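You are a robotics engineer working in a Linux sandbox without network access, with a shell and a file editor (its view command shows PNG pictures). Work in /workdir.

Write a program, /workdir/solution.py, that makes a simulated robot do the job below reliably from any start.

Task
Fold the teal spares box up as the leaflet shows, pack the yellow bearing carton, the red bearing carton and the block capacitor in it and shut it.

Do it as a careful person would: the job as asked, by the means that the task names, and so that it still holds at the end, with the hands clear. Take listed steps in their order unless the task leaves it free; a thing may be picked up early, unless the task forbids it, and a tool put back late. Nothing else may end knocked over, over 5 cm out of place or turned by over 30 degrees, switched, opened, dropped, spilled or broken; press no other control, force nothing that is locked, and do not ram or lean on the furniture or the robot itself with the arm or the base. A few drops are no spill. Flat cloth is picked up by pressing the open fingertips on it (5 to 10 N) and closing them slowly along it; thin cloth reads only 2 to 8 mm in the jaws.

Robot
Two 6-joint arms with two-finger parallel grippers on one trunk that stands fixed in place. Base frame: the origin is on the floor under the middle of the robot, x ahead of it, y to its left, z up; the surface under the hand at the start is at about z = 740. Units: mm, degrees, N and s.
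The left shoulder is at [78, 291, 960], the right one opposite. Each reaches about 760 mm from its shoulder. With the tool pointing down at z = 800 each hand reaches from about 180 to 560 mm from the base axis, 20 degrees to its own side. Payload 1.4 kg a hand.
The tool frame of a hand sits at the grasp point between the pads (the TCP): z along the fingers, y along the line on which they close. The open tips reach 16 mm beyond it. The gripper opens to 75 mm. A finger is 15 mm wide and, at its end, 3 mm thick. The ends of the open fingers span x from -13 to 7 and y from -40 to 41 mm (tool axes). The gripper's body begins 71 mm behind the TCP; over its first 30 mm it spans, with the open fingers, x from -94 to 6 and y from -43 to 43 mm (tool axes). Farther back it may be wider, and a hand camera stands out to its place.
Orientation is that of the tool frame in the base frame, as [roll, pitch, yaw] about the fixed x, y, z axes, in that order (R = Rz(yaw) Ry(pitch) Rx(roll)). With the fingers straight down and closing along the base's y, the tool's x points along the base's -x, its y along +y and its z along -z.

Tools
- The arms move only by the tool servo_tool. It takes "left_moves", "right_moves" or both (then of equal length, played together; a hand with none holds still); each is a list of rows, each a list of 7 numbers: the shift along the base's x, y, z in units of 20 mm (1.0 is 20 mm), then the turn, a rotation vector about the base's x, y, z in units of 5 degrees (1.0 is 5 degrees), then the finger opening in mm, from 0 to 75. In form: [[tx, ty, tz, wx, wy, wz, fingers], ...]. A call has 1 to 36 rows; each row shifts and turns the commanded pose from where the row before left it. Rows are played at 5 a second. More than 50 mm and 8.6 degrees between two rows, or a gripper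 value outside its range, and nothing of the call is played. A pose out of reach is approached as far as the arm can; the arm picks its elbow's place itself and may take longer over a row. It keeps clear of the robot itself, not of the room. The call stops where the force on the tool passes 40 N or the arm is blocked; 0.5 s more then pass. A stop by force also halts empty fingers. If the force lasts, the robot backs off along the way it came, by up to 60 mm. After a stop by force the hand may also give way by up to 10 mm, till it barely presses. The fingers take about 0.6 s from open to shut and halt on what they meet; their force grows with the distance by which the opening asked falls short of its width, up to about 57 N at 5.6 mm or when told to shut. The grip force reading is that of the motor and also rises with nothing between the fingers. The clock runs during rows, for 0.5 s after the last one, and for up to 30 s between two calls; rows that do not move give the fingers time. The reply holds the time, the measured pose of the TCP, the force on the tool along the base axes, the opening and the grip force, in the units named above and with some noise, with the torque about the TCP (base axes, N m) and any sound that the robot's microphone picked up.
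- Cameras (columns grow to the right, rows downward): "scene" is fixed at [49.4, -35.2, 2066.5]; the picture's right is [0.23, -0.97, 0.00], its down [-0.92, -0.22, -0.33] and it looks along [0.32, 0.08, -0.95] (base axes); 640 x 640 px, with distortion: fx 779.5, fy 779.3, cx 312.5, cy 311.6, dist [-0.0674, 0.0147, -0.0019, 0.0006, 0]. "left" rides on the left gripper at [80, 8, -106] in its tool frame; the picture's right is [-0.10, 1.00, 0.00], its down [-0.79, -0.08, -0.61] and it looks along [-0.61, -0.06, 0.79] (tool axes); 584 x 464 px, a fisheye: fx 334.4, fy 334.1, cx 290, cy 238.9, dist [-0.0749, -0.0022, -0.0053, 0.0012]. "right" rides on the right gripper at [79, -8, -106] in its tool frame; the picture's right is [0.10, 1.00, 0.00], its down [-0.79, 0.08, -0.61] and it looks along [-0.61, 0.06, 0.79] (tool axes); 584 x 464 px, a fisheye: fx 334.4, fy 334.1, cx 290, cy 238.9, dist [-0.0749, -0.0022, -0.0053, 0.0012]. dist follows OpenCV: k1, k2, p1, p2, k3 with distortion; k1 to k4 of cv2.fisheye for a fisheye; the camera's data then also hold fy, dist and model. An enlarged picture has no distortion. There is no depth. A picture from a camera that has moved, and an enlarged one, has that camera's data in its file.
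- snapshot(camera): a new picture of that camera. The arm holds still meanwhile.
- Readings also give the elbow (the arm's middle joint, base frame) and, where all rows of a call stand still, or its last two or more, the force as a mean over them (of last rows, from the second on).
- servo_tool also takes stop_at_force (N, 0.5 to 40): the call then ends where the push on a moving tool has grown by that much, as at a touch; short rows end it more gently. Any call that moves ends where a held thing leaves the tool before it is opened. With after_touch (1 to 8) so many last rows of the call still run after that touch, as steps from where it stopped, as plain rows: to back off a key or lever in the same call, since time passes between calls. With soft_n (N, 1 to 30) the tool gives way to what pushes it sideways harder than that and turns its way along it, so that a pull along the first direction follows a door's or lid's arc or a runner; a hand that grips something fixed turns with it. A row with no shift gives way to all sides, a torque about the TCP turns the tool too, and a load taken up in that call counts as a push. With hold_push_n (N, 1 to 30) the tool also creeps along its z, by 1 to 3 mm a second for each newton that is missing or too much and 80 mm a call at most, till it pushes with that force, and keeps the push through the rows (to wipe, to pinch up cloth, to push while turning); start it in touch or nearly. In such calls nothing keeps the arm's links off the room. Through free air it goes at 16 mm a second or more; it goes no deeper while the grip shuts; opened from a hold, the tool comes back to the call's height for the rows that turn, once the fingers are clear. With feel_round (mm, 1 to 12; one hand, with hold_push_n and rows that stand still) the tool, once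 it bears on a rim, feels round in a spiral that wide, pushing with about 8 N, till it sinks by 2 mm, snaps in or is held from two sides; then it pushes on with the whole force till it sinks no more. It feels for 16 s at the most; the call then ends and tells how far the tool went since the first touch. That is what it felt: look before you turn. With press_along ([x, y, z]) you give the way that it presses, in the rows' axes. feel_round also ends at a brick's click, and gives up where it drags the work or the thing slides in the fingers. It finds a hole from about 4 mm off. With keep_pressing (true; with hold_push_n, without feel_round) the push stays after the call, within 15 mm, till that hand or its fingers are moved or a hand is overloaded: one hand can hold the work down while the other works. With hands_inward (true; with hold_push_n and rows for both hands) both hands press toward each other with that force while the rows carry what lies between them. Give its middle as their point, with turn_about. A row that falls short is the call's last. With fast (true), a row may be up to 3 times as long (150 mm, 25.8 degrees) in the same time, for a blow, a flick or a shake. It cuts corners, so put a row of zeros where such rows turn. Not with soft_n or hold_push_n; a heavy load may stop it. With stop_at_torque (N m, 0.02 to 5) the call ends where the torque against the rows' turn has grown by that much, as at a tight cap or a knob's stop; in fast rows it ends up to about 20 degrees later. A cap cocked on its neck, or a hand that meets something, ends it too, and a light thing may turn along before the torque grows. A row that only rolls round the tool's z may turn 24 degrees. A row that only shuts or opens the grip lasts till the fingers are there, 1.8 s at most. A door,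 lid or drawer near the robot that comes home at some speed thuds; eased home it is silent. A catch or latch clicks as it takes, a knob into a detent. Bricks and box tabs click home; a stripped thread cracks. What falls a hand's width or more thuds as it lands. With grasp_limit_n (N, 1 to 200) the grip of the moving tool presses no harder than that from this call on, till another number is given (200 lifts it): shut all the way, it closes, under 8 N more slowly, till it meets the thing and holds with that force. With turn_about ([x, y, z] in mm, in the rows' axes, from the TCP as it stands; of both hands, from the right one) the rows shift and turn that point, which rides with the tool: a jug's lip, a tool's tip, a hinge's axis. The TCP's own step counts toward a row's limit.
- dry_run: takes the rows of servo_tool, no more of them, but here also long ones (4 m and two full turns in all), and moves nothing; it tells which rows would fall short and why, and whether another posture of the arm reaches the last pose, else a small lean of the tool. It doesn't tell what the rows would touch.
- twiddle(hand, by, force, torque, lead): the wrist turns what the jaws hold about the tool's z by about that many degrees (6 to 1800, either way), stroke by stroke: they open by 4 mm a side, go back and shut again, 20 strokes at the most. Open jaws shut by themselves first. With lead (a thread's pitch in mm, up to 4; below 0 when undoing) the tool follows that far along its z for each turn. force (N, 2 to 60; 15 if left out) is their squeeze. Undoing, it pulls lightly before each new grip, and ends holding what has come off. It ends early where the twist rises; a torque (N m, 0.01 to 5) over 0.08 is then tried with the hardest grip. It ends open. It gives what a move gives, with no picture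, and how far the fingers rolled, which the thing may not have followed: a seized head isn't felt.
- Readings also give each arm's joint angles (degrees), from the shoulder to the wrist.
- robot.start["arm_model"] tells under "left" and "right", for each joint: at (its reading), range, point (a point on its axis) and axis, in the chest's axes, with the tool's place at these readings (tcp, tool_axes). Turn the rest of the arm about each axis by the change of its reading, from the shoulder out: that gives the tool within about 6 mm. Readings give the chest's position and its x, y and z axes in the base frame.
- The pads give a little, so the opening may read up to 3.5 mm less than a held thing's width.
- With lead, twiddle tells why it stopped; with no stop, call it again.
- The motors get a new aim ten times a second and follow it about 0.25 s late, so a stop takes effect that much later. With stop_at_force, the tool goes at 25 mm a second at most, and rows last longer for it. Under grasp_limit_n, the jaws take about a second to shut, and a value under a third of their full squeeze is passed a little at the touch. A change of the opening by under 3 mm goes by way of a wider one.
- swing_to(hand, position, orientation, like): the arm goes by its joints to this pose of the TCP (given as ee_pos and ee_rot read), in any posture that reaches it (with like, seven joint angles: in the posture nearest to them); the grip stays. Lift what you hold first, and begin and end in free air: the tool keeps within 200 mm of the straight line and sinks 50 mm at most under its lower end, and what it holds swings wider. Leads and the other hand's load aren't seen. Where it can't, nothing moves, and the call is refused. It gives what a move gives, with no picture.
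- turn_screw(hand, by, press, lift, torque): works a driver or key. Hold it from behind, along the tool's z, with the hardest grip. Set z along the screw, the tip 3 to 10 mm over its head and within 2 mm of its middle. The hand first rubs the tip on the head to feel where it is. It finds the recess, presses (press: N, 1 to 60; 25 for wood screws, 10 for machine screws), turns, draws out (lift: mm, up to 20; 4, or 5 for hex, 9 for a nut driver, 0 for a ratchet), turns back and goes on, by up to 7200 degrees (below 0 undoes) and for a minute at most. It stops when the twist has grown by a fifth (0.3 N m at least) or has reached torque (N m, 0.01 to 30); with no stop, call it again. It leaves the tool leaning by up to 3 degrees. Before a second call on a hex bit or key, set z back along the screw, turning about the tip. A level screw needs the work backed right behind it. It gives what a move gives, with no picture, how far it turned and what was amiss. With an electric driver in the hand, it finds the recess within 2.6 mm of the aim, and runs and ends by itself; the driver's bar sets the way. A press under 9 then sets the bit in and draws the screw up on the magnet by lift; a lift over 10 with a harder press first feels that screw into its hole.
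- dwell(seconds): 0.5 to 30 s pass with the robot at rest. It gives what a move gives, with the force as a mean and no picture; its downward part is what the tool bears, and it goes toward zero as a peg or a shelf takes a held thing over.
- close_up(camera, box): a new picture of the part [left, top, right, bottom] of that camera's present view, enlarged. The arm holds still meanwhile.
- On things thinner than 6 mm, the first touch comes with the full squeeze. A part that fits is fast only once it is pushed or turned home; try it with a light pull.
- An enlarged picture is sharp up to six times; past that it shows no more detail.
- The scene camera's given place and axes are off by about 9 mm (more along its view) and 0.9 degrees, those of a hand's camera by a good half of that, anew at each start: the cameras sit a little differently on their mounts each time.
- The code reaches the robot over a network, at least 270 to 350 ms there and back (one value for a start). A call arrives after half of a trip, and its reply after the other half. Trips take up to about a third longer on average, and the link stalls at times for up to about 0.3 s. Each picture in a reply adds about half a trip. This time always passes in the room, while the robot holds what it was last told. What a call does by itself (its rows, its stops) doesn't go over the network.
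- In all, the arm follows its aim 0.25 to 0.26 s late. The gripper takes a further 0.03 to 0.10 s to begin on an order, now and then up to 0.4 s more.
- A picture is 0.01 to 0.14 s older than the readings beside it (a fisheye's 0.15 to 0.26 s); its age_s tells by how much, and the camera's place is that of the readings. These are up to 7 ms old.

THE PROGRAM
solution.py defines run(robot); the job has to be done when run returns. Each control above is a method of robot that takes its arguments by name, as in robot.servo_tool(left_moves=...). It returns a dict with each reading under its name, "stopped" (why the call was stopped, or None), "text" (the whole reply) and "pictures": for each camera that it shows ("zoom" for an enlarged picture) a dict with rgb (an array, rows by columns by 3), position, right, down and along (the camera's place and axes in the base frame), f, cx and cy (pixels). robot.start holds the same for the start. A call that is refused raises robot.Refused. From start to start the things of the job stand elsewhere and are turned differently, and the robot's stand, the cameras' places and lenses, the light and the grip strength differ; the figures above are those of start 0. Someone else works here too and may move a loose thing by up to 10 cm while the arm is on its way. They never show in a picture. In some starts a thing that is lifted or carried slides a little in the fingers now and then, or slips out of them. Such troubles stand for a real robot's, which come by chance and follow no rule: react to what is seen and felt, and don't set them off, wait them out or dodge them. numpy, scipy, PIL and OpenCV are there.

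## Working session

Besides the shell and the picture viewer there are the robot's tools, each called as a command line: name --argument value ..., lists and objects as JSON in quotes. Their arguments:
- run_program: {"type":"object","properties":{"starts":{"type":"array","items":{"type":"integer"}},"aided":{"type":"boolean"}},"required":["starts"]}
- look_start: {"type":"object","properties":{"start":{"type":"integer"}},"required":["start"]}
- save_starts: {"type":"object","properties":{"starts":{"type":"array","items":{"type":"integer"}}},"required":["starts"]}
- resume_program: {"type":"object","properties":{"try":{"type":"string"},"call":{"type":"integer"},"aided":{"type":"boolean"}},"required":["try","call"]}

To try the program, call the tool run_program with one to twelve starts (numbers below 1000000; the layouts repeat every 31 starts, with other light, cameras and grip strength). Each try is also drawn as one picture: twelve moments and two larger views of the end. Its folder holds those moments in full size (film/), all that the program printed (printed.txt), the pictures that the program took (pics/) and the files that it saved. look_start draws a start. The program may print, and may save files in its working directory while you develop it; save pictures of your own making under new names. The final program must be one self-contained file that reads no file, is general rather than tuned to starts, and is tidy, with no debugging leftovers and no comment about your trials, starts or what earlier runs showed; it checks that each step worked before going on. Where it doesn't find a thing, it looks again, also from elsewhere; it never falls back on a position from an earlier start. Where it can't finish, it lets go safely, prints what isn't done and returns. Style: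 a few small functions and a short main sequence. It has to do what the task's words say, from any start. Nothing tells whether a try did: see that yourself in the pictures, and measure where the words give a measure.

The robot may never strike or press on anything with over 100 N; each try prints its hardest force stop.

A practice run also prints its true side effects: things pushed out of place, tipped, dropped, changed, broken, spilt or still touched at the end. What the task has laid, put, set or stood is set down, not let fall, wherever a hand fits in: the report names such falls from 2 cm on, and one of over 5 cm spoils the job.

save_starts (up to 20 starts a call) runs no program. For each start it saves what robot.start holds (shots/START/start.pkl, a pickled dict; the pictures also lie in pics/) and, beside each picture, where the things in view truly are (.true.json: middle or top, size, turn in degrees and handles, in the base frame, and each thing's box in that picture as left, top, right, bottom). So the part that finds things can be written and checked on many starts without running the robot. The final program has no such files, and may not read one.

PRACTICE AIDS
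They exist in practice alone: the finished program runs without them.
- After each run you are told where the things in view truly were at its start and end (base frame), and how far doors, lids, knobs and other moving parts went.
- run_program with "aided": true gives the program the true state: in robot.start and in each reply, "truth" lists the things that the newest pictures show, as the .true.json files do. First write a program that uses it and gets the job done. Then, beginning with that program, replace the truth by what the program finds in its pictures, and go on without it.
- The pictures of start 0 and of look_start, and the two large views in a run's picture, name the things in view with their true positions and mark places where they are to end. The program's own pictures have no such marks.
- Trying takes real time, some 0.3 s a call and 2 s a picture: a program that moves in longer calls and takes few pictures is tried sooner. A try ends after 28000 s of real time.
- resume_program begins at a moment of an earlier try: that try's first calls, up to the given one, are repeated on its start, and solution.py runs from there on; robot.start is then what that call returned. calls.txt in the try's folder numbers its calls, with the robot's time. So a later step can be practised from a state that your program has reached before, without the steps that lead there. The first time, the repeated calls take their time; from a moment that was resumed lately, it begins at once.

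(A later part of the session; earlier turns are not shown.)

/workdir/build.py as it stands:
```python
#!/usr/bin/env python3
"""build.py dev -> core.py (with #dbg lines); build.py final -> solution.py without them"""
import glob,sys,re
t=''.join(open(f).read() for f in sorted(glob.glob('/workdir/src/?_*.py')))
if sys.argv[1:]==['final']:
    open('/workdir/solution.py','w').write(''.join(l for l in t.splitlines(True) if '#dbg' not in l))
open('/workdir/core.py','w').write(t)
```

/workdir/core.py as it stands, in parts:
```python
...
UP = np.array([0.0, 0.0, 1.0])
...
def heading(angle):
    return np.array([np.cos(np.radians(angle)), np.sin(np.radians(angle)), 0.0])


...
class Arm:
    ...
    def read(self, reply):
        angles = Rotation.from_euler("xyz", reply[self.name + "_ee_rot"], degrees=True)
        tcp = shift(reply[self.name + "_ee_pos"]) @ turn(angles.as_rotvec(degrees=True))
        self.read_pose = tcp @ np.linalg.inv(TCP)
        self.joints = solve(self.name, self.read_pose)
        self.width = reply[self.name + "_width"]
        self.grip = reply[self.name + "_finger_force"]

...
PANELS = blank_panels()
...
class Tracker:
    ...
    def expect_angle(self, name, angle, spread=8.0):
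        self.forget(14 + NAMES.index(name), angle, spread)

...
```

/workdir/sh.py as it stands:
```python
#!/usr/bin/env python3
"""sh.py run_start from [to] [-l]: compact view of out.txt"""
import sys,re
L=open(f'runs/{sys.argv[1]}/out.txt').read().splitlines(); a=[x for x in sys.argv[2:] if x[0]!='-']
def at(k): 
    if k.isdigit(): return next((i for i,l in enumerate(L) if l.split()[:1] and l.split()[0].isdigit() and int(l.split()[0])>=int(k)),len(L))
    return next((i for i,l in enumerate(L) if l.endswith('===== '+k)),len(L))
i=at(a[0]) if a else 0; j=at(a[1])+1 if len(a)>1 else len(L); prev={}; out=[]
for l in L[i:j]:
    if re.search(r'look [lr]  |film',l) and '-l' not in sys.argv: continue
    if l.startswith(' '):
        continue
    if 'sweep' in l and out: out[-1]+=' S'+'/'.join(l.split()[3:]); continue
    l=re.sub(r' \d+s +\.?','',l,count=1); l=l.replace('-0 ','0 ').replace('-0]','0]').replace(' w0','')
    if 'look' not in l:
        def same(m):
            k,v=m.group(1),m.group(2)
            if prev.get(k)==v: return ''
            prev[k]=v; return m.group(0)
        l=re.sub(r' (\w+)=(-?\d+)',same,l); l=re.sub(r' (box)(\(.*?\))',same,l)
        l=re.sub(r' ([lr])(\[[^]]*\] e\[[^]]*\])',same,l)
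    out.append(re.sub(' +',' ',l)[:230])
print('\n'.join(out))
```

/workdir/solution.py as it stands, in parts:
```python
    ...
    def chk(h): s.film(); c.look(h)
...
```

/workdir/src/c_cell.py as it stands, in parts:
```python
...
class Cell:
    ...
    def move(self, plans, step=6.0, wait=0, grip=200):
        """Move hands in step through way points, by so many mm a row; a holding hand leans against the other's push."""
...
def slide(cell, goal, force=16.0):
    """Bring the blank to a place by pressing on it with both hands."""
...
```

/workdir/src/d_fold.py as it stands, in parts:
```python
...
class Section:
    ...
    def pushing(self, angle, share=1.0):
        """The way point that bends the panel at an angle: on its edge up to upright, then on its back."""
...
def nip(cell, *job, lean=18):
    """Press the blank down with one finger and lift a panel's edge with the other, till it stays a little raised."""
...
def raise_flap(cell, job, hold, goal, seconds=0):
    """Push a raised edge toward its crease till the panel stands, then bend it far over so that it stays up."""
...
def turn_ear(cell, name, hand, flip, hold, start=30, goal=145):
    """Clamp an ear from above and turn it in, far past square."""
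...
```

```bash
cd /workdir; cat src/c_cell.py
```

```text
# ---------------------------------------------------------------- moving and looking

CRUISE = TABLE + 85
HOMES = {"left": Way(aim((330, 290, CRUISE + 60), 180), OPEN), "right": Way(aim((330, -290, CRUISE + 60), 180), OPEN)}


def comfort(hand, poses):
    """How far, in about mm, an arm stays from its joints' limits, the trunk and the leaflet's corner at each pose."""
    x, y, z = np.moveaxis(balls(hand, solve(hand, np.asarray(poses))), -1, 0)
    trunk = np.maximum(x - 165, z - 885)
    leaflet = np.maximum(570 + 0.3 * (z - TABLE) - x, -30 - y)
    return np.minimum(2 * joint_margins(hand, poses), (np.minimum(trunk, leaflet) - BALLS[:, 4]).min(-1))


def route(hand, start, end, height):
    """Way points from one free pose to another, above a height where they lie apart."""
    if np.linalg.norm((end.pose - start.pose)[:2, 3]) < 12 and np.linalg.norm(turn_between(start.pose, end.pose)) < 12:
        return line(start, end, 25)
    first, last = (shift(UP * max(height - way.pose[2, 3], 0)) @ way.pose for way in (start, end))
    joints = solve(hand, np.array([first, last]), 17)
    count = int(max(np.linalg.norm((last - first)[:3, 3]) / 40, np.linalg.norm(np.ptp(joints, axis=0)[3:]) / 8)) + 1
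    ways = [Way(first, start.width)]
    for share in np.arange(1, count + 1) / count:
        pose = chain(hand, joints[0] + share * (joints[1] - joints[0]))[6]
        pose[:3, 3] = blend(first, last, share)[:3, 3]
        ways.append(Way(pose, end.width))
    return line(start, ways[0], 25) + ways[1:] + line(ways[-1], end, 20)


def side_by_side(routes):
    """The way points of the hands as pairs; a hand that is done waits."""
    length = max(map(len, routes.values()))
    return [{hand: ways[min(step, len(ways) - 1)] for hand, ways in routes.items()} for step in range(length)]


class Cell:
    """The robot and what it knows of the box."""

    def __init__(self, robot):
        self.robot = robot
        self.arms = {hand: Arm(hand, robot.start) for hand in HANDS}
        self.box = Tracker(self.arms)
        self.cruise = CRUISE
        self.holder = None

    def play(self, routes, grip=200):
        """Play the hands' way points together."""
        rows = {hand: [] for hand in routes}
        for ways in side_by_side(routes):
            parts = {hand: self.arms[hand].rows(way) for hand, way in ways.items()}
            for hand, part in parts.items():
                rows[hand] += part + [[0] * 6 + part[0][6:]] * (max(map(len, parts.values())) - len(part))
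        for first in range(0, max(map(len, rows.values())), 36):
            moves = {hand + "_moves": part[first:first + 36] for hand, part in rows.items()}
            reply = self.robot.servo_tool(**moves, grasp_limit_n=grip)
            for arm in self.arms.values():
                arm.read(reply)
            self.robot.played(self, routes, first + 36 >= max(map(len, rows.values())))  #dbg
            if reply["stopped"]:
                for arm in self.arms.values():
                    arm.restart()
                raise Trouble("a move was stopped: " + reply["stopped"])
            for hand in routes:
                if f"{hand} hand out of reach" in reply["text"]:
                    self.arms[hand].adrift = True
                    raise Trouble(f"the {hand} hand could not get where it should")

    def move(self, plans, step=6.0, wait=0, grip=200):
        """Move hands in step through way points, by so many mm a row; a holding hand leans against the other's push."""
        if self.holder and self.holder not in plans:
            hold, (ways,) = self.arms[self.holder].way, plans.values()
            plans = {**plans, self.holder: [hold._replace(push=np.r_[-way.push[:2] / 2, hold.push[2:]]) for way in ways]}
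        routes = {hand: [self.arms[hand].way] for hand in plans}
        for goals in side_by_side(plans):
            count = max(steps_between(routes[hand][-1], goal, step) for hand, goal in goals.items())
            for hand, goal in goals.items():
                routes[hand] += between(routes[hand][-1], goal, count)
        self.play({hand: ways[1:] + ways[-1:] * wait for hand, ways in routes.items()}, grip)

    def settle(self, arm):
        """In free air, make the robot's command a known one again by naming it outright."""
        arm.restart()
        angles = Rotation.from_matrix(arm.command[:3, :3]).as_euler("xyz", degrees=True)
        arm.read(self.robot.swing_to(hand=arm.name, position=arm.command[:3, 3].tolist(), orientation=angles.tolist()))
        arm.adrift = False

    def room(self, stages):
        """The routes for stages of goals, and how near the arms come to each other on them."""
        now = {hand: arm.way for hand, arm in self.arms.items()}
        plans, passed = [], []
        for goals in stages:
            plans.append({hand: route(hand, now[hand], goal, self.cruise) for hand, goal in goals.items()})
            for ways in side_by_side(plans[-1]):
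                now.update(ways)
                passed.append([solve(hand, now[hand].pose) for hand in HANDS])
        return clearance(*np.moveaxis(passed, 1, 0)).min(), plans

    def travel(self, **goals):
        """Take free hands to poses in free air, together or in turn, as keeps the arms apart."""
        for hand in goals:
            if self.arms[hand].adrift:
                self.settle(self.arms[hand])
        turns = [{hand: goal} for hand, goal in goals.items()]
        choices = [[goals], turns, turns[::-1]]
        if len(goals) == 2:
            choices += [[{hand: HOMES[hand]}] + order for hand, order in zip(goals, (turns[::-1], turns))]
        options = []
        for stages in choices:
            options.append(self.room(stages))
            if options[-1][0] > 22:
                break
        for routes in max(options, key=lambda option: option[0])[1]:
            self.play({hand: ways + ways[-1:] for hand, ways in routes.items()})

    def way(self, pose, width, force=(0, 0, 0), finger=0.0):
        """A way point from a pose and force in the box frame, both meant for a point so far along the jaws."""
        frame = self.box.frame
        pose, force = frame @ pose, frame[:3, :3] @ force
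        return Way(pose @ shift([0, -finger, 0]), width, np.r_[force, np.cross(pose[:3, 1] * finger, force)])

    def picture(self, camera):
        return View(self.robot.snapshot(camera=camera)["pictures"][camera])

    def look(self, hand, scans=()):
        """Bring the box's shape up to date from a hand's camera; scans are creases with the angles to try."""
        arm, view = self.arms[hand], self.picture(hand)
        for name, angles in scans:
            self.box.scan(arm, view, name, angles)
        self.robot.looking(self, hand, view)  #dbg
        if not self.box.update(arm, view):
            self.robot.looked(self, hand, view, "lost")  #dbg
            before = self.box.shape[:3].copy()
            self.box.expect_place(search_box([(view, self.box.eye(arm, view))], self.box.shape, np.arange(-60, 61, 3))[1])
            if not self.box.update(arm, view, (30, 20, 10, 5, 3, 3)):
                self.box.expect_place(before)
                self.robot.looked(self, hand, view, "lost again")  #dbg
                raise Trouble("the box does not show as expected")
        self.robot.looked(self, hand, view, "")  #dbg
        return view


def raised(way, height):
    return Way(shift(UP * height) @ way.pose, way.width)


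def press_down(cell, goals):
    """Lower hands gently on to what lies under them and build up their push."""
    cell.move({hand: [raised(way, 9)] for hand, way in goals.items()}, step=16)
    cell.move({hand: [raised(way, 0), way._replace(push=way.push / 6), way] for hand, way in goals.items()}, step=3.5)


def let_go(cell, hands, height):
    """Ease the hands' push off where they stand, and lift them."""
    plans, cell.holder = {}, None
    for hand in hands:
        arm = cell.arms[hand]
        eased = raised(arm.way, 0)
        eased.pose[:2, 3] = arm.pose[:2, 3]
        plans[hand] = [eased, raised(eased, 6), raised(eased, height)]
    cell.move(plans, step=18)


def withdraw(cell):
    """Let go of whatever the hands touch, and lift them straight up."""
    cell.holder = None
    plans = {}
    for hand, arm in cell.arms.items():
        eased = Way(arm.pose, min(arm.width + 16, OPEN))
        plans[hand] = [eased, eased, eased, raised(eased, max(cell.cruise - eased.pose[2, 3], 0))]
    cell.move(plans, step=10)


def sweep(cell, hand, ways, stride):
    """Lead a hand along an arc, a stride ahead of where it has got to, and push harder when it falls behind."""
    last, done, effort = len(ways) - 1, 0, 1.0
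    for _ in range(last // stride + 12):
        target = min(done + stride, last)
        middle = ways[(done + target + 1) // 2]
        push = middle.push * min(effort, 22 / np.linalg.norm(middle.push[:3]))
        cell.move({hand: [middle._replace(push=push), ways[target]._replace(push=push)]}, step=9)
        done = np.argmin([np.linalg.norm((way.pose - cell.arms[hand].pose)[:3, 3]) for way in ways])
        cell.robot.say("   sweep", target, done, effort)  #dbg
        if done >= last - 3 or (done >= last - 7 and effort > 1.15):
            return
        effort = np.clip(effort + (target - done - 1) / (3 * stride), 0.8, 2.6)
    raise Trouble("a panel would not bend far enough")


def find_box(cell):
    """Find the flat blank, and learn each camera's place on its hand from the fingers seen against it."""
    views = [(View(picture), camera_pose(picture)) for picture in cell.robot.start["pictures"].values()]
    cell.box.expect_place(search_box(views, cell.box.shape, np.arange(-180, 180, 4))[1])
    for hand, other in (HANDS, HANDS[::-1]):
        arm = cell.arms[hand]
        for spot in ((0, 0), (-30, 0), (30, 0), (0, 25), (0, -25)):
            point = carry(cell.box.frame, (*spot, 55))
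            reach = point - SHOULDERS[hand]
            pose = aim(point, np.degrees(np.arctan2(-reach[1], -reach[0])), np.interp(np.hypot(*reach[:2]), [420, 600], [0, 28]))
            cell.travel(**{hand: Way(pose, OPEN), other: HOMES[other]})
            zoom = cell.robot.close_up(camera=hand, box=[130, 95, 460, 390])["pictures"]["zoom"]
            mount = fit_mount(zoom, np.linalg.inv(arm.read_pose) @ camera_pose(zoom))
            if mount is not None:
                break
        else:
            raise Trouble("the fingers were not seen against the blank")
        arm.mount = mount
        cell.robot.say("mount", hand, mount[:3, 3], spot)  #dbg
        view = cell.picture(hand)
        place = search_box([(view, cell.box.eye(arm, view))], cell.box.shape, np.arange(-12, 13, 3))[1]
        if not cell.box.update(arm, view, (30, 20, 10, 5, 3, 3), place):
            cell.look(hand)
        cell.robot.looked(cell, hand, view, "first")  #dbg


# ---------------------------------------------------------------- sliding the blank

PRESS_SPOTS = [(0, 0), (-45, 0), (-150, 0), (-150, 45), (-150, -45), (95, 0), (170, 0), (225, 0),
               (0, 100), (0, -100), (-95, 100), (-95, -100), (92, 100), (92, -100)]
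TABLE_NEAR = 280


def slide_path(start, goal):
    goal = np.r_[goal[:2], start[2] + wrap(goal[2] - start[2])]
    return np.linspace(start, goal, int(np.linalg.norm((goal - start) * [1, 1, 2.6]) / 10) + 2)


def pressing(hand, points):
    """Poses of a hand that presses on these points, leaning toward its shoulder where they are far."""
    reach = points - SHOULDERS[hand]
    leans = np.interp(np.hypot(reach[:, 0], reach[:, 1]), [400, 520], [0, 14])
    return np.array([aim(point, 180, 0, lean, np.degrees(np.arctan2(-y, -x)))
                     for point, lean, (x, y, _) in zip(points, leans, reach)])


def plan_stroke(box, path):
    """The pair of spots on flat panels by which two hands can take the blank farthest along a path."""
    frames = np.array([on_table(place) for place in path])
    rim = rim_in_space(panel_poses(box.shape), UP)[0]
    standing = rim[rim[:, 2] > TABLE + 15]
    spots = [spot for spot in np.c_[PRESS_SPOTS, np.full(len(PRESS_SPOTS), CARD)]
             if np.linalg.norm((standing - carry(box.frame, spot))[:, :2], axis=1).min(initial=99) > 58]
    tracks = [frames[:, :3, :3] @ spot + frames[:, :3, 3] for spot in spots]
    poses = {hand: np.array([pressing(hand, track) for track in tracks]) for hand in HANDS}
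    joints = {hand: solve(hand, poses[hand]) for hand in HANDS}
    usable = {hand: (joint_margins(hand, poses[hand]) > 10) & (np.array(tracks)[..., 0] > TABLE_NEAR) for hand in HANDS}
    best = (0, 0, None, None)
    for left, right in np.ndindex(len(spots), len(spots)):
        span = np.linalg.norm(spots[left] - spots[right])
        if span > 165 and usable["left"][left, 0] and usable["right"][right, 0]:
            good = usable["left"][left] & usable["right"][right] & (clearance(joints["left"][left], joints["right"][right]) > 24)
            merit = min(span, 300) - abs(spots[left][1]) - abs(spots[right][1])
            best = max(best, (np.argmin(np.r_[good, False]), merit, left, right), key=lambda choice: choice[:2])
    if best[0] < 2:
        raise Trouble("the blank cannot be reached with both hands")
    return best[0], dict(zip(HANDS, (spots[best[2]], spots[best[3]])))


def slide(cell, goal, force=16.0):
    """Bring the blank to a place by pressing on it with both hands."""
    for _ in range(14):
        start = cell.box.shape[:3].copy()
        if np.linalg.norm(start[:2] - goal[:2]) < 14 and abs(wrap(start[2] - goal[2])) < 5:
            return
        beyond = goal + [0, 0, np.clip(0.6 * wrap(goal[2] - start[2]), -14, 14)]
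        count, spots = plan_stroke(cell.box, slide_path(start, beyond))
        cell.travel(**{hand: Way(shift(UP * 40) @ pressing(hand, carry(cell.box.frame, [spot]))[0], 0)
                       for hand, spot in spots.items()})
        for hand in HANDS:
            cell.look(hand)
        if np.linalg.norm(cell.box.shape[:2] - start[:2]) > 25:
            continue
        path = slide_path(cell.box.shape[:3], beyond)[:count + 1]
        landing, stroke = {}, {}
        for hand, spot in spots.items():
            track = np.array([carry(on_table(place), spot) for place in path])
            poses, ahead = pressing(hand, track), np.gradient(track, axis=0)
            pushes = force * (0.62 * ahead / np.linalg.norm(ahead, axis=1)[:, None] - UP)
            landing[hand] = Way(poses[0], 0, np.r_[-force * UP, 0, 0, 0])
            stroke[hand] = [Way(pose, 0, np.r_[push, 0, 0, 0]) for pose, push in zip(poses, pushes)]
            stroke[hand] += stroke[hand][-1:] + [landing[hand]._replace(pose=poses[-1])]
        press_down(cell, landing)
        cell.play(stroke)
        let_go(cell, HANDS, 40)
        cell.box.expect_place(path[-1])
        cell.look("left")
    raise Trouble("the blank could not be slid to its place")
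```

```bash
cd /workdir; cat src/d_fold.py; cat solution.py; cat spy.py
```

```text
# ---------------------------------------------------------------- folding

def crease_moment(angle):
    """N mm for each mm of a crease's length, while it is bent for the first time."""
    return np.interp(angle, [0, 10, 28, 60, 90, 180], [0, 1.1, 2.05, 1.65, 1.3, 1.15])


def along_and_normal(angle):
    return heading(angle)[:2], heading(angle + 90)[:2]


class Section:
    """A hand that works across one crease, in the upright plane through a point of it."""

    def __init__(self, cell, name, hand, camera, pitch=0):
        self.cell, self.name, self.hand = cell, name, hand
        panel = PANELS[name]
        self.camera, self.pitch, self.out = panel.out + camera, pitch, panel.out
        self.hinge = np.array([*panel.hinge, 6.3 * abs(np.sin(np.radians(pitch)))])
        self.outer = np.sign(aim((0, 0, 0), self.camera)[:3, 1] @ heading(self.out))
        outline = np.array(panel.outline) - panel.hinge
        self.length = 46.5 if name == "inner wall" else (outline @ heading(self.out)[:2]).max()
        self.span = np.ptp(outline @ heading(self.out + 90)[:2])

    def finger(self, side, spot, lean, width, force=(0, 0), opening=None):
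        """The way point with the outer (1) or inner (-1) finger's end at a spot (outward, up), leaning outward."""
        plane = np.stack([heading(self.out), UP], 1)
        pose = aim(self.hinge + plane @ spot, self.camera, self.pitch, lean, self.out)
        return self.cell.way(pose, width if opening is None else opening, plane @ force, side * self.outer * width / 2)

    def poker(self, spot, force=(0, 0)):
        """The way point with the shut fingers' end at a spot."""
        return self.finger(0, spot, 4, 0, force)

    def pushing(self, angle, share=1.0):
        """The way point that bends the panel at an angle: on its edge up to upright, then on its back."""
        along, normal = along_and_normal(angle)
        on_back = np.interp(angle, [75, 100], [0, 1])
        radius = self.length - 11 * on_back
        spot = CARD / 2 * ([0, 1] - normal) + radius * along + (1 - on_back) * np.array([3.5, -5]) - 2.5 * on_back * normal
        dip = np.interp(angle, [8, 20, 30, 60, 100, 180], [-8, 0, 6, 10, 14, 85])
        force = crease_moment(max(angle, 22)) * self.span / radius / np.sin(np.radians(max(angle, 22) - dip))
        return self.poker(spot, -share * force * heading(dip)[:2])

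    def move(self, ways, **how):
        self.cell.move({self.hand: ways}, **how)


def other_hand(hand):
    return HANDS[hand == "left"]


def nip(cell, *job, lean=18):
    """Press the blank down with one finger and lift a panel's edge with the other, till it stays a little raised."""
    work = Section(cell, *job)
    width = min(work.length + 27, OPEN)
    level = np.degrees(CARD / width)
    cell.travel(**{work.hand: work.finger(-1, (-22, 62), level, width), other_hand(work.hand): HOMES[other_hand(work.hand)]})
    cell.look(work.hand)
    landing = work.finger(-1, (-22, CARD), level, width)._replace(push=np.r_[-18 * UP, 0, 0, 0])
    press_down(cell, {work.hand: landing})
    felt = cell.arms[work.hand].pose @ np.linalg.inv(landing.pose)
    cell.robot.say("   felt", (cell.arms[work.hand].pose - landing.pose)[:3, 3], np.linalg.inv(cell.box.frame)[:3, :3] @ turn_between(landing.pose, cell.arms[work.hand].pose))  #dbg

    def pinching(angle, force, opening, both=0.0):
        way = work.finger(-1, (-22, CARD), angle, work.length + 21.5 + angle / 9, force, opening)
        return Way(felt @ way.pose @ turn([0, min(angle + 18, 0) * 0.6, 0]), opening, way.push - np.r_[both * UP, 0, 0, 0])

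    work.move([landing._replace(pose=felt @ landing.pose, push=pinching(level, (0, -18), 0, 5).push)])
    work.move([pinching(level, (-1, -18), 0, 5)], wait=4, grip=8)
    work.move([pinching(level, (-4, -20), 0, 5)] + [pinching(angle, (-6, -25), 0) for angle in np.arange(-4, -lean - 1, -7)], grip=15)
    work.move([pinching(-lean, (0, -force), OPEN) for force in (15, 5, 1)]
              + [work.finger(-1, (-22, 55), -8, work.length + 20, opening=OPEN)], step=13)


def holding(cell, hold, force=0.0):
    spot, *posture = hold
    return cell.way(aim((*spot, CARD), *posture), 0, (0, 0, -force))


def take_hold(cell, hand, start, hold, force):
    """Bring one hand to the start of its work, and hold the blank down with the other."""
    other = other_hand(hand)
    cell.travel(**{hand: start, other: raised(holding(cell, hold), 62)})
    cell.look(other)
    press_down(cell, {other: holding(cell, hold, force)})
    cell.holder = other
    cell.look(hand)


def raise_flap(cell, job, hold, goal, seconds=0):
    """Push a raised edge toward its crease till the panel stands, then bend it far over so that it stays up."""
    work = Section(cell, *job)
    take_hold(cell, work.hand, work.poker((work.length + 11, 62)), hold, 20)
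    press_down(cell, {work.hand: work.poker((work.length + 11, 0), (0, -2))})
    work.move([work.poker((work.length + 3, 0.5), (-force, -1.5)) for force in (0.5, 3, 6)]
              + [work.pushing(angle) for angle in (8, 8, 12, 16, 20)], step=3)
    sweep(cell, work.hand, [work.pushing(angle) for angle in np.r_[20:70, 70:goal + 1:1.5]], 11)
    work.move([work.pushing(goal, 1.5)], wait=5 * seconds)
    work.move([work.pushing(angle, 0.3) for angle in np.linspace(goal, 100, 6)]
              + [work.pushing(100, 0), work.poker((22, 40)), work.poker((25, 70))], step=11)
    cell.box.expect_angle(work.name, 0.36 * goal + 30 + seconds / 2, 5)
    let_go(cell, [cell.holder], 62)


def turn_ear(cell, name, hand, flip, hold, start=30, goal=145):
    """Clamp an ear from above and turn it in, far past square."""
    panel = PANELS[name]
    sense = -np.sign(panel.hinge[0] * panel.hinge[1])
    corner = np.array([panel.hinge[0], 76.5 * np.sign(panel.hinge[1]), 0])

    def clamping(angle, width, rise=0.0):
        toward = panel.out + sense * angle
        return cell.way(aim(corner + 36 * heading(toward) + (29 + rise) * UP, toward + flip), width)

    def astride(rise):
        flat = corner + 36 * heading(panel.out) + (0, 38 * np.sign(panel.hinge[1]), CARD / 2)
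        ear = carry(panel_poses(cell.box.shape)[NAMES.index(name)], flat)
        way = clamping(start, 54, rise)
        across = way.pose[:3, 1]
        return way._replace(pose=shift(across * (across @ (ear - way.pose[:3, 3]))) @ way.pose)

    take_hold(cell, hand, astride(45), hold, 10)
    cell.move({hand: [astride(22), astride(0)]}, step=9, wait=1)
    cell.move({hand: [clamping(start, 0)]}, wait=3, grip=30)
    cell.move({hand: [clamping(angle, 0, 1.5) for angle in np.linspace(start, goal, 24)]}, wait=2, grip=30)
    cell.robot.say("ear max")  #dbg
    cell.move({hand: [clamping(angle, 0) for angle in np.linspace(goal, 88, 10)]}, grip=30)
    cell.move({hand: [clamping(88, 30), clamping(88, 30), clamping(88, 30, 45)]}, step=14)
    cell.box.expect_angle(name, 82)
    let_go(cell, [cell.holder], 62)


def drag(cell, goal):
    """Clamp a standing side from above and take the box by it to a place."""
    def ease(work):
        held = np.linalg.inv(cell.box.frame) @ work.finger(0, (0, 26), 0, 0).pose
        poses = [on_table(place) @ held for place in slide_path(cell.box.shape[:3], goal)]
        return min(comfort(work.hand, poses).min(), 45) - abs(work.pitch) / 4

    work = max((Section(cell, f"{side} side", hand, camera, pitch) for side in HANDS if cell.box.angle(f"{side} side") > 60
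                for hand in HANDS for camera in (90, -90) for pitch in (-20, 0, 20)), key=ease)
    cell.robot.say("drag", work.name, work.hand, work.camera - work.out, work.pitch, ease(work))  #dbg
    cell.travel(**{work.hand: work.finger(0, (0, 75), 0, 50), other_hand(work.hand): HOMES[other_hand(work.hand)]})
    cell.look(work.hand)
    work.move([work.finger(0, (0, 60), 0, 50), work.finger(0, (0, 26), 0, 50)], step=12)
    work.move([work.finger(0, (0, 26), 0, 0)], wait=4, grip=45)
    held = np.linalg.inv(cell.box.frame) @ cell.arms[work.hand].way.pose
    path = slide_path(cell.box.shape[:3], goal)
    work.move([Way(on_table(place) @ held, 0) for place in path], step=14, wait=1, grip=45)
    cell.box.expect_place(path[-1])
    work.move([work.finger(0, (0, height), 0, 40) for height in (26, 26, 26, 75)], step=14)
    cell.look(work.hand)


def lifting(work, side, length, angle, lean, width, under):
    """The way point at which a leaning finger carries the end of a row of panels up about the first crease."""
    along, normal = along_and_normal(angle)
    spot = length * along + CARD / 2 * ([0, 1] - normal) - under * heading(90 - lean)[:2] + [3.5 * (side < 1), 0]
    force = crease_moment(0.75 * max(angle, 8)) * work.span / length
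    return work.finger(side, spot, lean, width, force * normal - np.interp(angle, [0, 20, 50], [4, 3.5, 0]) * along)


def get_under(work, side, length, lean, width):
    press_down(work.cell, {work.hand: work.finger(side, (length + 10, 0.5), lean, width, (0, -2.5))})
    work.move([work.finger(side, (length + 3.5 * (side < 1) - 1, 1), lean, width, force) for force in ((-1, -2), (-3.5, -1))], step=3)


def rolling(work, angle):
    """The way point at which the inner finger rolls the inner wall over the top of the front wall."""
    along, normal = along_and_normal(90 + angle)
    spot = (-3.4, 49.5) + np.interp(angle, [50, 100], [24, 33]) * along - 4.8 * normal
    force = np.interp(angle, [0, 20, 45, 100, 150], [3, 6, 9.5, 6.5, 6]) * (normal - 0.2 * along)
    return work.finger(-1, spot, np.interp(angle, [100, 150], [20, 6]), np.interp(angle, [90, 150], [45, 30]), force)


def fold_front(cell, job, hold):
    """Push the strip up and over the ears with the inner finger, then squeeze the two walls together."""
    work = Section(cell, *job)
    take_hold(cell, work.hand, work.finger(-1, (111, 62), 24, 0), hold, 22)
    get_under(work, -1, 101.5, 24, 0)
    sweep(cell, work.hand, [lifting(work, -1, 100, angle, np.interp(angle, [40, 80], [24, 20]), np.interp(angle, [45, 85], [0, 45]),
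                                     np.interp(angle, [4, 60, 90], [6, 14, 25])) for angle in range(4, 91)], 12)
    sweep(cell, work.hand, [rolling(work, angle) for angle in range(0, 151)], 18)
    work.move([work.finger(0, (-3.4 - 0.2 * opening, 18), 0, opening) for opening in (24, 16)], wait=1)
    work.move([work.finger(0, (-3.4, 18), 0, 0)], wait=4, grip=40)
    work.move([work.finger(0, (-3.4, height), 0, 30) for height in (18, 18, 18, 75)], step=14)
    for name in ("front wall", "wall top", "inner wall", "left side", "right side", "left front ear", "right front ear"):
        cell.box.expect_angle(name, 90, 3)
    let_go(cell, [cell.holder], 62)


def shut_lid(cell, job, hold):
    work, clamp = Section(cell, *job), Section(cell, "front wall", *hold)

    def closing(angle):
        along, normal = along_and_normal(90 + angle)
        return work.finger(1, (0, 49.5) + 112 * along - 3 * normal, 18, 60, 2.5 * (normal - 0.5 * along))

    cell.travel(**{work.hand: work.finger(1, (191, 70), 18, 60), clamp.hand: clamp.finger(0, (-3.4, 75), 0, 36)})
    cell.look(clamp.hand)
    clamp.move([clamp.finger(0, (-3.4, 24), 0, 36)], step=10)
    clamp.move([clamp.finger(0, (-3.4, 24), 0, 0, (0, -4))], wait=3)
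    cell.holder = clamp.hand
    cell.look(work.hand)
    get_under(work, 1, 182.5, 18, 60)
    sweep(cell, work.hand, [lifting(work, 1, 181, angle, 18, 60, np.interp(angle, [0, 25, 70], [1, 6, 18])) for angle in range(1, 91)], 10)
    work.move([closing(angle) for angle in (0, 7, 14, 20)], step=8)
    cell.holder = None
    cell.robot.film()  #dbg
    clamp.move([clamp.finger(0, spot, 0, 36) for spot in ((-3.4, 24), (-3.4, 24), (-3.4, 24), (5, 60), (110, 70))], step=14)
    sweep(cell, work.hand, [closing(angle) for angle in range(20, 93)], 10)
import sys; sys.path.insert(0,'/workdir')
from spy import *
def run(robot):
    s,c=begin(robot); V=start_no()//31
    def chk(h): s.film(); c.look(h)
    def single(n,h,k,p0,p,hold,g,sec=0): return (n.replace(' ','_'),lambda:(nip(c,n,h,k,p0),raise_flap(c,(n,h,k,p),hold,g,sec),chk(h)))
    def ear(n,h,fl,hold): return (n.replace(' ','_'),lambda:(turn_ear(c,n,h,fl,hold),chk(h)))
    def sl(n,*p): return (n,lambda:slide(c,np.array(p,float)))
    def dr(n,*p): return (n,lambda:drag(c,np.array(p,float)))
    ears=[ear('left back ear','right',0,((-150,0),-120,0,0,0)),ear('right back ear','right',180,((-150,0),-90,0,12,180)),
          ear('left front ear','left',0,((160,0),-150,0,0,0)),ear('right front ear','left',180,((220,0),-150,0,0,0))]
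    front=[('nip',lambda:nip(c,'inner wall','left',90,0,lean=32)),('front',lambda:(fold_front(c,('front wall','left',90,-15),((40,0),-120,0,12,-60)),chk('left')))]
    lid=[single('left wing','right',90,0,-30,((200,-30),150,0,22,180),170),single('right wing','right',-90,-5,-30,((200,10),-120,0,22,180),170),single('flap','right',-90,5,0,((140,0),120,0,22,180),174,20)]
    shut=('shut',lambda:(shut_lid(c,('back wall','right',-90,30),('left',90,-15)),s.film(),let_go(c,['right'],50),s.film()))
    g=[158,154,160][V%3]
    seq=[('find',lambda:find_box(c)),sl('R',390,-60,-45),single('right side','right',-90,0,-30,((0,10),-120,0,22,180),g,8),dr('L',362,-28,-25),
         single('left side','left',90,3,*[(0,((0,-30),0,0,12,-120)),(15,((0,-30),180,0,22,-60))][V%2],g,8),dr('B',360,45,-82)]+ears+front+[dr('W',360,85,-82)]+lid+[shut]
    steps(s,seq,tries=0)
"""dev harness: logs, checkpoints"""
import sys,os,re,pickle,time,copy; sys.path.insert(0,'/workdir')
import numpy as np
from core import *
import core
np.set_printoptions(precision=1,suppress=True,linewidth=220)
def start_no(): return int(re.search(r'start(\d+)',os.getcwd()).group(1))
def short(n): return ''.join(w[0] for w in n.split()) if ' ' in n else n
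def f(a,p=1): return '['+' '.join(f'{x:.{p}f}' for x in a)+']'
class Spy:
    def __init__(s,robot,n=0):
        s.r=robot; s.start=robot.start; s.n=n; s.out=open('out.txt','w'); s.last=robot.start; s.looks=[]; s.moves=[]; s.truth={}; s.t=0; s.cell=None
    def __getattr__(s,k):
        fn=getattr(s.r,k)
        def call(**kw):
            r=fn(**kw); s.n+=1; s.last=r; s.t=r.get('time',s.t)
            for t in r.get('truth',[]): s.truth[t['name']+str(t.get('size',[''])[0] if 'carton' in t['name'] else '')]=t
            return r
        return call
    def ang(s):
        o=''
        for t in s.last.get('truth',[]):
            if t['name']=='teal spares box': o=f"box({t['centre'][0]:.0f},{t['centre'][1]:.0f},{t['centre'][2]-741:.0f},{wrap(t['yaw']+90):.0f},t{t['tilt']}) "+o
            if 'now' in t and abs(t['now'])>1.5: o+=f"{short(t['name'][16:])}={t['now']:.0f} "
        return o
    def say(s,*a): print(f'{s.n} {s.t:.0f}s',*[f(x) if isinstance(x,np.ndarray) else f'{x:.1f}' if isinstance(x,float) else x for x in a],file=s.out,flush=True)
    def played(s,cell,routes,done):
        o=''; B=np.linalg.inv(cell.box.frame)
        for h in routes:
            a=cell.arms[h]; p=(B@a.pose)[:3,3]; o+=f" {h[0]}{f(p,0)}"+(f" e{f(p-(B@a.way.pose)[:3,3],0)}" if done else '')+f" w{a.width:.0f}"+(f" F{f(B[:3,:3]@a.way.push[:3],0)}" if a.way.push.any() else '')
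            if done: s.moves.append((s.n,h,a.joints,a.wanted,a.slack.copy(),0,a.way.push,a.adrift,s.last[h+'_ft_force']))
        snd=[l for l in s.last['text'].splitlines() if re.search('sound|click|thud|short|heard',l,re.I)]
        s.say('  .'+o,s.ang(),(s.last['stopped'] or '')[:150],' '.join(snd)[:200])
    def looking(s,cell,hand,view):
        a=cell.arms[hand]; s.looks.append(dict(n=s.n,hand=hand,state=cell.box.state.copy(),cover=cell.box.cover.copy(),mount=a.mount,lens=a.lens,truth=copy.deepcopy(s.truth)))
    def looked(s,cell,hand,view,tag):
        b=cell.box; s.say('look',hand[0],tag,b.last[0],b.last[1],f(b.shape[:3]),'off',f(cell.arms[hand].offsets),' '.join(f'{short(n)}={b.angle(n):.0f}' for n in NAMES[1:] if abs(b.angle(n))>2))
    def film(s,r=190,p=(0,0,20)):
        sc=s.scene; q=carry(s.cell.box.frame,p); c=project(sc,camera_pose(sc),q); k=r*sc['f']/np.linalg.norm(q-sc['position'])
        s.close_up(camera='scene',box=[int(x) for x in np.clip([c[0]-k,c[1]-k,c[0]+k,c[1]+k],0,639)]); s.say('film')
    def check(s,name):
        c=s.cell; r=c.robot; c.robot=None; pickle.dump((s.n,c,s.scene),open(f'ck_{name}.pkl','wb')); c.robot=r; s.say('=====',name); s.dump()
    def dump(s): pickle.dump((s.looks,s.moves),open('log.pkl','wb'))
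def begin(robot,ck=None):
    s=Spy(robot)
    if ck:
        s.n,cell,s.scene=pickle.load(open(ck,'rb')); cell.robot=s; b=cell.box; b.shape=b.state[12:]
        for i,a in enumerate(cell.arms.values()): a.offsets=b.state[6*i:6*i+6]
    else: cell=Cell(s); s.scene={k:v for k,v in robot.start['pictures']['scene'].items() if k!='rgb'}
    s.cell=cell
    return s,cell
def steps(s,seq,after=None,tries=1):
    import traceback
    names=[n for n,_ in seq]; bad=0
    for n,fn in seq[names.index(after)+1 if after else 0:]:
        try: fn()
        except Trouble as e:
            s.say('TROUBLE',e); bad+=1
            try: s.film(); withdraw(s.cell)
            except Trouble as e: s.say('TROUBLE2',e); break
            if bad>tries: break
        except Exception: s.say('EXC',traceback.format_exc()[-700:]); break
        s.check(n)
    s.dump()
```

```bash
cd /workdir; ls; ls runs | tail -20; ./sh.py 027_start53 0 | cut -c1-220 | head -120
```

```text
__pycache__
build.py
core.py
dev.py
kin.py
mont.py
pics
pin.py
runs
sh.py
shots
solution.py
spy.py
src
start0
tmp
vis.py
021_start82
022_start20
022_start22
022_start51
023_start22
023_start53
023_start82
024_start113
024_start22
024_start53
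024_start82
025_start113
025_start144
025_start82
026_start20
026_start51
026_start53
027_start22
027_start53
027_start82
3 l[-1 1 53] e[-1 1 -2] w75 r[222 -245 143] e[-1 -2 -2] w75 box(483,2,0,-67,t0) 
4mount left [-11.1 2.6 12.0] (0, 0)
5look l first 160 0 [473.2 3.0 -67.1] off [0.1 -0.3 0.9 2.1 -0.7 0.2] 
6 r[1 3 55] e[1 3 0] w75 l[-321 -20 145] e[-1 0 0] w75 
7mount right [2.5 -1.8 -9.9] (0, 0)
8look r first 137 0 [485.0 16.7 -62.5] off [2.2 0.0 -0.4 -1.7 2.1 2.3] 
8===== find
9 l[-150 45 43] e[0 0 0] r[172 0 45] e[2 0 2] 
12 l[-152 44 12] e[-2 -1 0] r[170 0 13] e[0 0 1] 
13 l[-150 46 4] e[0 1 1] F[0 0 -16] r[169 1 7] e[-1 1 4] F[0 0 -16] box(483,2,1,-67,t0) 
14 l[-123 -155 5] e[1 0 2] F[0 0 -16] r[173 -48 6] e[0 -20 3] F[0 0 -16] box(392,-49,1,-48,t0) 
15 l[-120 -155 44] e[3 0 1] r[175 -46 42] e[2 2 -1] 
17 l[-150 -2 42] e[0 -2 0] r[173 2 44] e[3 2 1] 
20 l[-151 -2 10] e[-1 -2 -2] r[171 -2 12] e[1 -2 0] 
21 l[-150 -1 3] e[0 -1 1] F[0 0 -16] r[172 0 6] e[2 0 3] F[0 0 -16] 
22 l[-131 -25 4] e[6 -5 1] F[0 0 -16] r[188 -14 6] e[6 -4 3] F[0 0 -16] box(389,-71,1,-46,t0) 
23 l[-131 -27 44] e[1 -2 1] r[188 -13 43] e[0 2 1] 
24===== R
25 r[-1 -93 61] e[-1 -1 1] w75 l[-292 211 144] e[0 4 -1] w75 
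27 r[-2 -95 9] e[-2 -3 -1] w75 
28 r[-1 -92 3] e[-1 0 2] w75 F[0 0 -18] box(389,-71,0,-46,t0) 
28felt [-1.1 0.5 2.0] [0.1 -0.1 0.0]
29 r[-2 -94 3] e[-1 -2 0] w75 F[0 0 -23] 
30 r[-2 -90 4] e[0 -1 0] w68 F[0 1 -23] 
31 r[-3 -89 17] e[-2 -2 2] w65 F[0 6 -25] rs=30 
32 r[0 -89 59] e[0 -1 0] w75 rs=9 
33 r[-1 -135 64] e[-1 1 -1] l[0 11 62] e[0 1 -2] 
35 l[-1 11 9] e[-1 1 -3] 
36 l[-1 11 3] e[-1 1 0] F[0 0 -20] 
38 r[-2 -136 14] e[-2 0 1] l[0 9 3] e[-1 -1 1] F[0 0 -20] 
39 r[-1 -135 6] e[-1 0 2] F[0 0 -2] l[0 9 4] e[-1 -1 1] F[0 0 -20] 
40 r[-2 -124 21] e[-2 2 6] F[0 13 0] l[0 7 4] e[0 -3 1] F[0 -7 -20] rs=28 
41 r[-2 -116 33] e[-2 6 10] F[0 14 -1] F[0 -7 -20] rs=45  S11/24/1.0
42 r[-1 -105 41] e[-1 4 3] F[0 6 -1] l[0 8 4] e[0 -2 1] F[0 -3 -20] rs=61  S35/40/0.8
43 r[-2 -96 45] e[-2 0 1] F[0 4 -1] F[0 -2 -20] rs=72  S51/51/0.8
44 r[-2 -84 48] e[-2 -2 4] F[0 4 -1] l[0 8 4] e[-1 -2 1] F[0 -2 -20] rs=86  S62/60/0.8
45 r[-2 -72 48] e[-2 1 6] F[0 4 -1] F[0 -2 -20] rs=102  S71/71/0.8
46 r[-2 -62 44] e[-2 0 5] F[0 3 -1] F[0 -2 -20] rs=115  S82/80/0.8
47 r[-2 -55 39] e[-2 0 4] F[0 3 -2] F[0 -2 -20] rs=130  S91/89/0.8
48 r[-2 -53 34] e[-2 -4 5] F[0 3 -3] F[0 -1 -20] rs=136 rbe=-3 rfe=-3  S100/93/0.9
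49 r[-2 -51 33] e[-2 -5 7] F[0 3 -4] l[0 8 3] e[-1 -2 1] F[0 -1 -20] rs=138 rbe=-6 rfe=-6  S104/95/1.0
50 r[-2 -51 32] e[-2 -6 7] F[0 3 -5] F[0 -2 -20] rs=140 rbe=-11 rfe=-11  S106/96/1.3
51 r[-3 -51 31] e[-3 -6 7] F[0 4 -6] l[0 8 4] e[0 -2 1] F[0 -2 -20] rs=141 rbe=-14 rfe=-14  S106/96/1.6
52 r[-3 -51 30] e[-3 -6 6] F[0 5 -7] F[0 -2 -20] rs=142 rbe=-17 rfe=-17  S106/97/1.8
53 r[-3 -51 29] e[-3 -6 5] F[0 5 -8] F[0 -3 -20] rs=143 rfe=-19  S106/98/2.1
54 F[0 6 -8] l[0 8 3] e[-1 -2 1] F[0 -3 -20] rs=144 rbe=-18 rfe=-20  S106/98/2.3
55 r[-4 -51 29] e[-4 -6 5] F[0 6 -9] l[0 8 4] e[0 -2 1] F[0 -3 -20] rfe=-21  S106/98/2.5
56 r[-4 -51 29] e[-4 -6 4] F[0 6 -10] F[0 -3 -20] rbe=-19 rfe=-22  S106/98/2.6
57 F[0 6 -10] F[0 -3 -20] rfe=-23  S106/98/2.6
58 F[0 6 -10] F[0 -3 -20]  S106/98/2.6
59 F[0 6 -10] F[0 -3 -20]  S106/98/2.6
60 r[-4 -51 29] e[-4 -6 5] F[0 6 -10] F[0 -3 -20] rbe=-20  S106/98/2.6
61 F[0 6 -10] F[0 -3 -20]  S106/98/2.6
61TROUBLE a panel would not bend far enough
63 l[-2 6 85] e[-2 -2 0] w16 r[-4 -52 85] e[0 -1 0] w16 box(417,-47,1,-47,t0) rs=86 rbe=-6 rfe=-10 
```

View /workdir/start0/pics/000_scene.png

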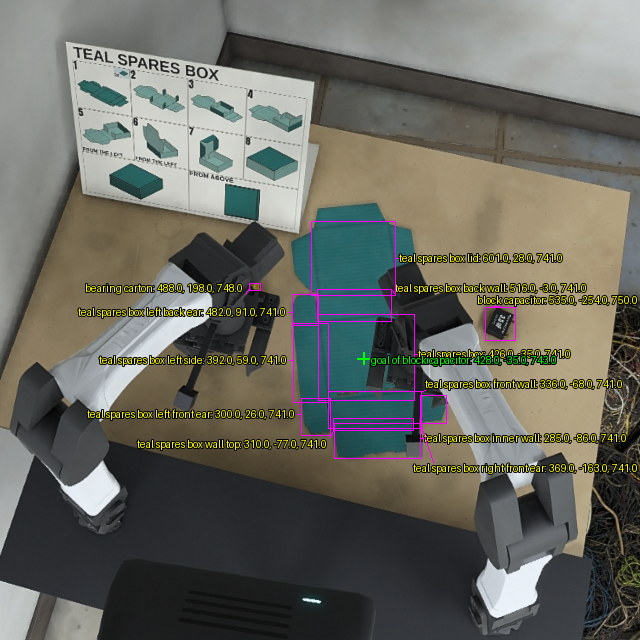

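```bash
cd /workdir; python3 - <<'E'
import re
p='src/d_fold.py'; s=open(p).read()
s=s.replace('''def raise_flap(cell, job, hold, goal, seconds=0):''','''def raise_flap(cell, job, hold, goal, seconds=0, force=6.0):''')
s=s.replace('''    work.move([work.pushing(goal, 1.5)], wait=5 * seconds)
''','''    work.move([work.pushing(goal, force / np.linalg.norm(work.pushing(goal).push[:3]))], wait=5 * seconds)
''')
s=s.replace('''    cell.box.expect_angle(work.name, 0.36 * goal + 30 + seconds / 2, 5)
''','''    cell.box.expect_angle(work.name, 0.2 * goal + 56 + seconds / 3, 5)
    for name, panel in PANELS.items():
        if panel.parent == work.name:
            cell.box.expect_angle(name, -5, 5)
''')
s=s.replace('''def turn_ear(cell, name, hand, flip, hold, start=30, goal=145):''','''def turn_ear(cell, name, hand, flip, hold, start=30, goal=156, seconds=6):''')
s=s.replace("corner + 36 * heading(toward) + (29 + rise) * UP","corner + 43 * heading(toward) + (30 + rise) * UP")
s=s.replace("flat = corner + 36 * heading(panel.out)","flat = corner + 43 * heading(panel.out)")
s=s.replace("np.linspace(start, goal, 24)]}, wait=2, grip=30)","np.linspace(start, goal, 24)]}, wait=5 * seconds, grip=30)")
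s=s.replace("cell.box.expect_angle(name, 82)","cell.box.expect_angle(name, 85)")
open(p,'w').write(s)
p='src/c_cell.py'; s=open(p).read()
s=s.replace("def slide(cell, goal, force=16.0)","def slide(cell, goal, force=14.0)")
open(p,'w').write(s)
E
./build.py; cat tmp/q2.py; sed -n 1,200p tmp/opt5.py | head -90
```

```text
from opt5 import *
pl=eval(sys.argv[1])
for op in sys.argv[2].split(','): print(op,any_op(op,pl))
from solid import *
from functools import lru_cache
H0=((0,0),0,0,0,0)
def worker(fn,hand,*a,angles={}):
    """worker poses, pushes and a mask of rows in which the holder is down"""
    P,F=record(fn,*a,angles=angles,every=4); k=HANDS.index(hand)
    return (P,F,record.w),np.abs(F[:,1-k,2])>1
UPS={'left side':92,'right side':92}
def options(op):
    o=[]
    for h in HANDS:
        if 'ear' in op: o+=[((h,f),worker(turn_ear,h,op,h,f,H0,angles=UPS)) for f in (0,180)]
        elif op=='front wall': o+=[((h,k,p),worker(fold_front,h,(op,h,k,p),H0)) for k in (90,-90) for p in (-30,-15,0,15,30)]
        else: o+=[((h,k,p),worker(raise_flap,h,(op,h,k,p),H0,158 if 'side' in op else 174)) for k in (90,-90) for p in (-30,-15,0,15,30)]
    if 'wing' in op or op=='flap':
        t=solid(state(op)); o=[x for x in o if min(gap(t,p,w) for p,w in zip(x[1][0][0][:,HANDS.index(x[0][0])],x[1][0][2][:,HANDS.index(x[0][0])]))>9]
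    return [(a,(r[:2],d)) for a,(r,d) in o]
SPOTS={'left side':[(0,-50),(0,-30),(0,-10)],'right side':[(0,45),(0,30),(0,10),(-30,40),(30,40)],'left wing':[(200,-50),(200,-30),(200,-10)],'right wing':[(200,50),(200,30),(200,10)],'flap':[(140,0),(160,0)],'front wall':[(20,0),(40,0)],
 'left front ear':[(160,0),(220,0),(95,0),(-150,0)],'right front ear':[(160,0),(220,0),(95,0)],'left back ear':[(-150,0),(220,0),(-95,0),(-40,0)],'right back ear':[(-150,0),(220,0),(-95,0),(-40,0)]}
@lru_cache(None)
def holders(op):
    L=[(s,c,0,l,t) for s in SPOTS[op] for c in range(-180,180,30) for l,t in [(0,0)]+[(l,t) for l in (12,22,30) for t in range(-180,180,30)]]
    t=solid(state(op)); L=[l for l in L if gap(t,aim((*l[0],CARD),*l[1:]))>9]
    return L,np.array([aim((*s,CARD),*p) for s,*p in L])
def hold_ok(op,place,h):
    L,P=holders(op); q=solve(h,on_table(place)@P); F=np.tile([0,0,-(10 if 'ear' in op else 24 if 'front' in op else 19),0,0,0.],(len(q),1))
    Q=np.stack([q,q+give(h,q,F),solve(h,shift(UP*62)@on_table(place)@P)],1)
    jm=np.minimum(Q-JOINT_RANGE[:,0],JOINT_RANGE[:,1]-Q).min((1,2)); b=balls(h,Q); r=BALLS[:,4]
    body=np.maximum(b[...,0]-r-165,b[...,2]-r-885).min((1,2)); leaf=np.maximum(570+.3*(b[...,2]-740)-b[...,0]-r,-30-b[...,1]-r)[:,0].min(1)
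    deep=np.linalg.norm((chain(h,Q[:,1])[:,6]-chain(h,Q[:,0])[:,6])[:,:3,3],axis=1)
    s=np.minimum(np.minimum(np.minimum(2*jm,body),1.5*leaf),155-deep); lean=np.array([l[3] for l in L]); keep=np.nonzero(s>12)[0]
    return keep,b[keep],np.minimum(s[keep],40),lean[keep]
OPT={}
def best(op,place):
    if op not in OPT: OPT[op]=options(op)
    out=(-99,); hk={}
    for o,(rec,down) in OPT[op]:
        h=o[0]; k=HANDS.index(h); q=postures(rec,place,k); s=single(h,q); s0=min(2*s[0],s[1],1.5*s[2])
        if s0<max(out[0],0): out=max(out,(round(min(s0,-1)),o),key=lambda x:x[0]); continue
        oh=HANDS[1-k]
        if oh not in hk: hk[oh]=hold_ok(op,place,oh)
        keep,b,sh,lean=hk[oh]
        if not len(keep): continue
        wb=balls(h,q[np.r_[down,down]][::2]); r=BALLS[:,4]; W=wb.reshape(-1,3); wr=np.tile(r,len(wb))
        B=b.reshape(-1,3); d=np.sqrt(np.maximum((B**2).sum(1)[:,None]+(W**2).sum(1)-2*B@W.T,0))-wr
        cl=(d.min(1).reshape(len(keep),3,-1)-r).min((1,2))
        t=np.minimum(np.minimum(cl,sh),s0)-.25*lean-.15*abs(o[2] if len(o)>2 else 0); i=t.argmax()
        out=max(out,(round(t[i]),o,holders(op)[0][keep[i]],[round(x) for x in (*s,sh[i],cl[i])]),key=lambda x:x[0])
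    return out
@lru_cache(None)
def pairs(a,b,goal):
    opts=[(k,p) for k in (90,-90) for p in (-30,-15,0,15,30)]
    return opts,{o1+o2:record(raise_pair,[(a,'left',*o1),(b,'right',*o2)],goal,every=5) for o1 in opts for o2 in opts}
@lru_cache(None)
def shuts():
    opts=[(k,p) for k in (90,-90) for p in (-30,-15,0,15,30)]
    return opts,{o1+o2:record(shut_lid,('back wall','right',*o2),('left',*o1),every=4) for o1 in opts for o2 in opts}
def pair(op,pl):
    opts,R=shuts() if op=='shut' else pairs('left '+op,'right '+op,145 if op=='side' else 178)
    sl={o:single('left',postures(R[o+opts[0]],pl,0)) for o in opts}; sr={o:single('right',postures(R[opts[0]+o],pl,1)) for o in opts}
    c=[(-1,)]
    for o1,o2 in itertools.product(opts,opts):
        if min(sl[o1])<0 or min(sr[o2])<0: continue
        m=margins(R[o1+o2],pl); c.append((round(min(score(m),40)-.15*(abs(o1[1])+abs(o2[1]))),o1+o2,m))
    return max(c,key=lambda x:x[0])
def any_op(op,pl): return pair(op,pl) if op in('side','wing','shut') else best(op,pl)
OPS=('side','left front ear','right front ear','left back ear','right back ear','front wall','wing','left wing','right wing','flap','shut')
if __name__=='__main__':
    res={}
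    for u in eval(sys.argv[1]):
      for x in (300,330,360,390,420):
        for y in (-80,-40,0,40,80,130,180):
            res[x,y,u]=[any_op(op,(x,y,u))[0] for op in OPS]
    pickle.dump(res,open(sys.argv[2],'wb'))
```

```bash
cd /workdir; sed -i 's/goal, seconds=0, force=6.0)/goal, seconds=0, force=7.5)/' src/d_fold.py; ./build.py; python3 - <<'E'
p='solution.py'; s=open(p).read()
s=s.replace("def single(n,h,k,p0,p,hold,g,sec=0): return (n.replace(' ','_'),lambda:(nip(c,n,h,k,p0),raise_flap(c,(n,h,k,p),hold,g,sec),chk(h)))",
"def single(n,h,k,p0,p,hold,*g): return (n.replace(' ','_'),lambda:(nip(c,n,h,k,p0),raise_flap(c,(n,h,k,p),hold,*g),chk(h)))")
s=s.replace("g=[158,154,160][V%3]","g=[(147,16,12),(147,16,14.5),(147,8,13)][V%3]").replace(",g,8)",",*g)")
open(p,'w').write(s)
E
cat solution.py | tail -8
```

```text
          ear('left front ear','left',0,((160,0),-150,0,0,0)),ear('right front ear','left',180,((220,0),-150,0,0,0))]
    front=[('nip',lambda:nip(c,'inner wall','left',90,0,lean=32)),('front',lambda:(fold_front(c,('front wall','left',90,-15),((40,0),-120,0,12,-60)),chk('left')))]
    lid=[single('left wing','right',90,0,-30,((200,-30),150,0,22,180),170),single('right wing','right',-90,-5,-30,((200,10),-120,0,22,180),170),single('flap','right',-90,5,0,((140,0),120,0,22,180),174,20)]
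    shut=('shut',lambda:(shut_lid(c,('back wall','right',-90,30),('left',90,-15)),s.film(),let_go(c,['right'],50),s.film()))
    g=[(147,16,12),(147,16,14.5),(147,8,13)][V%3]
    seq=[('find',lambda:find_box(c)),sl('R',390,-60,-45),single('right side','right',-90,0,-30,((0,10),-120,0,22,180),*g),dr('L',362,-28,-25),
         single('left side','left',90,3,*[(0,((0,-30),0,0,12,-120)),(15,((0,-30),180,0,22,-60))][V%2],*g),dr('B',360,45,-82)]+ears+front+[dr('W',360,85,-82)]+lid+[shut]
    steps(s,seq,tries=0)
```

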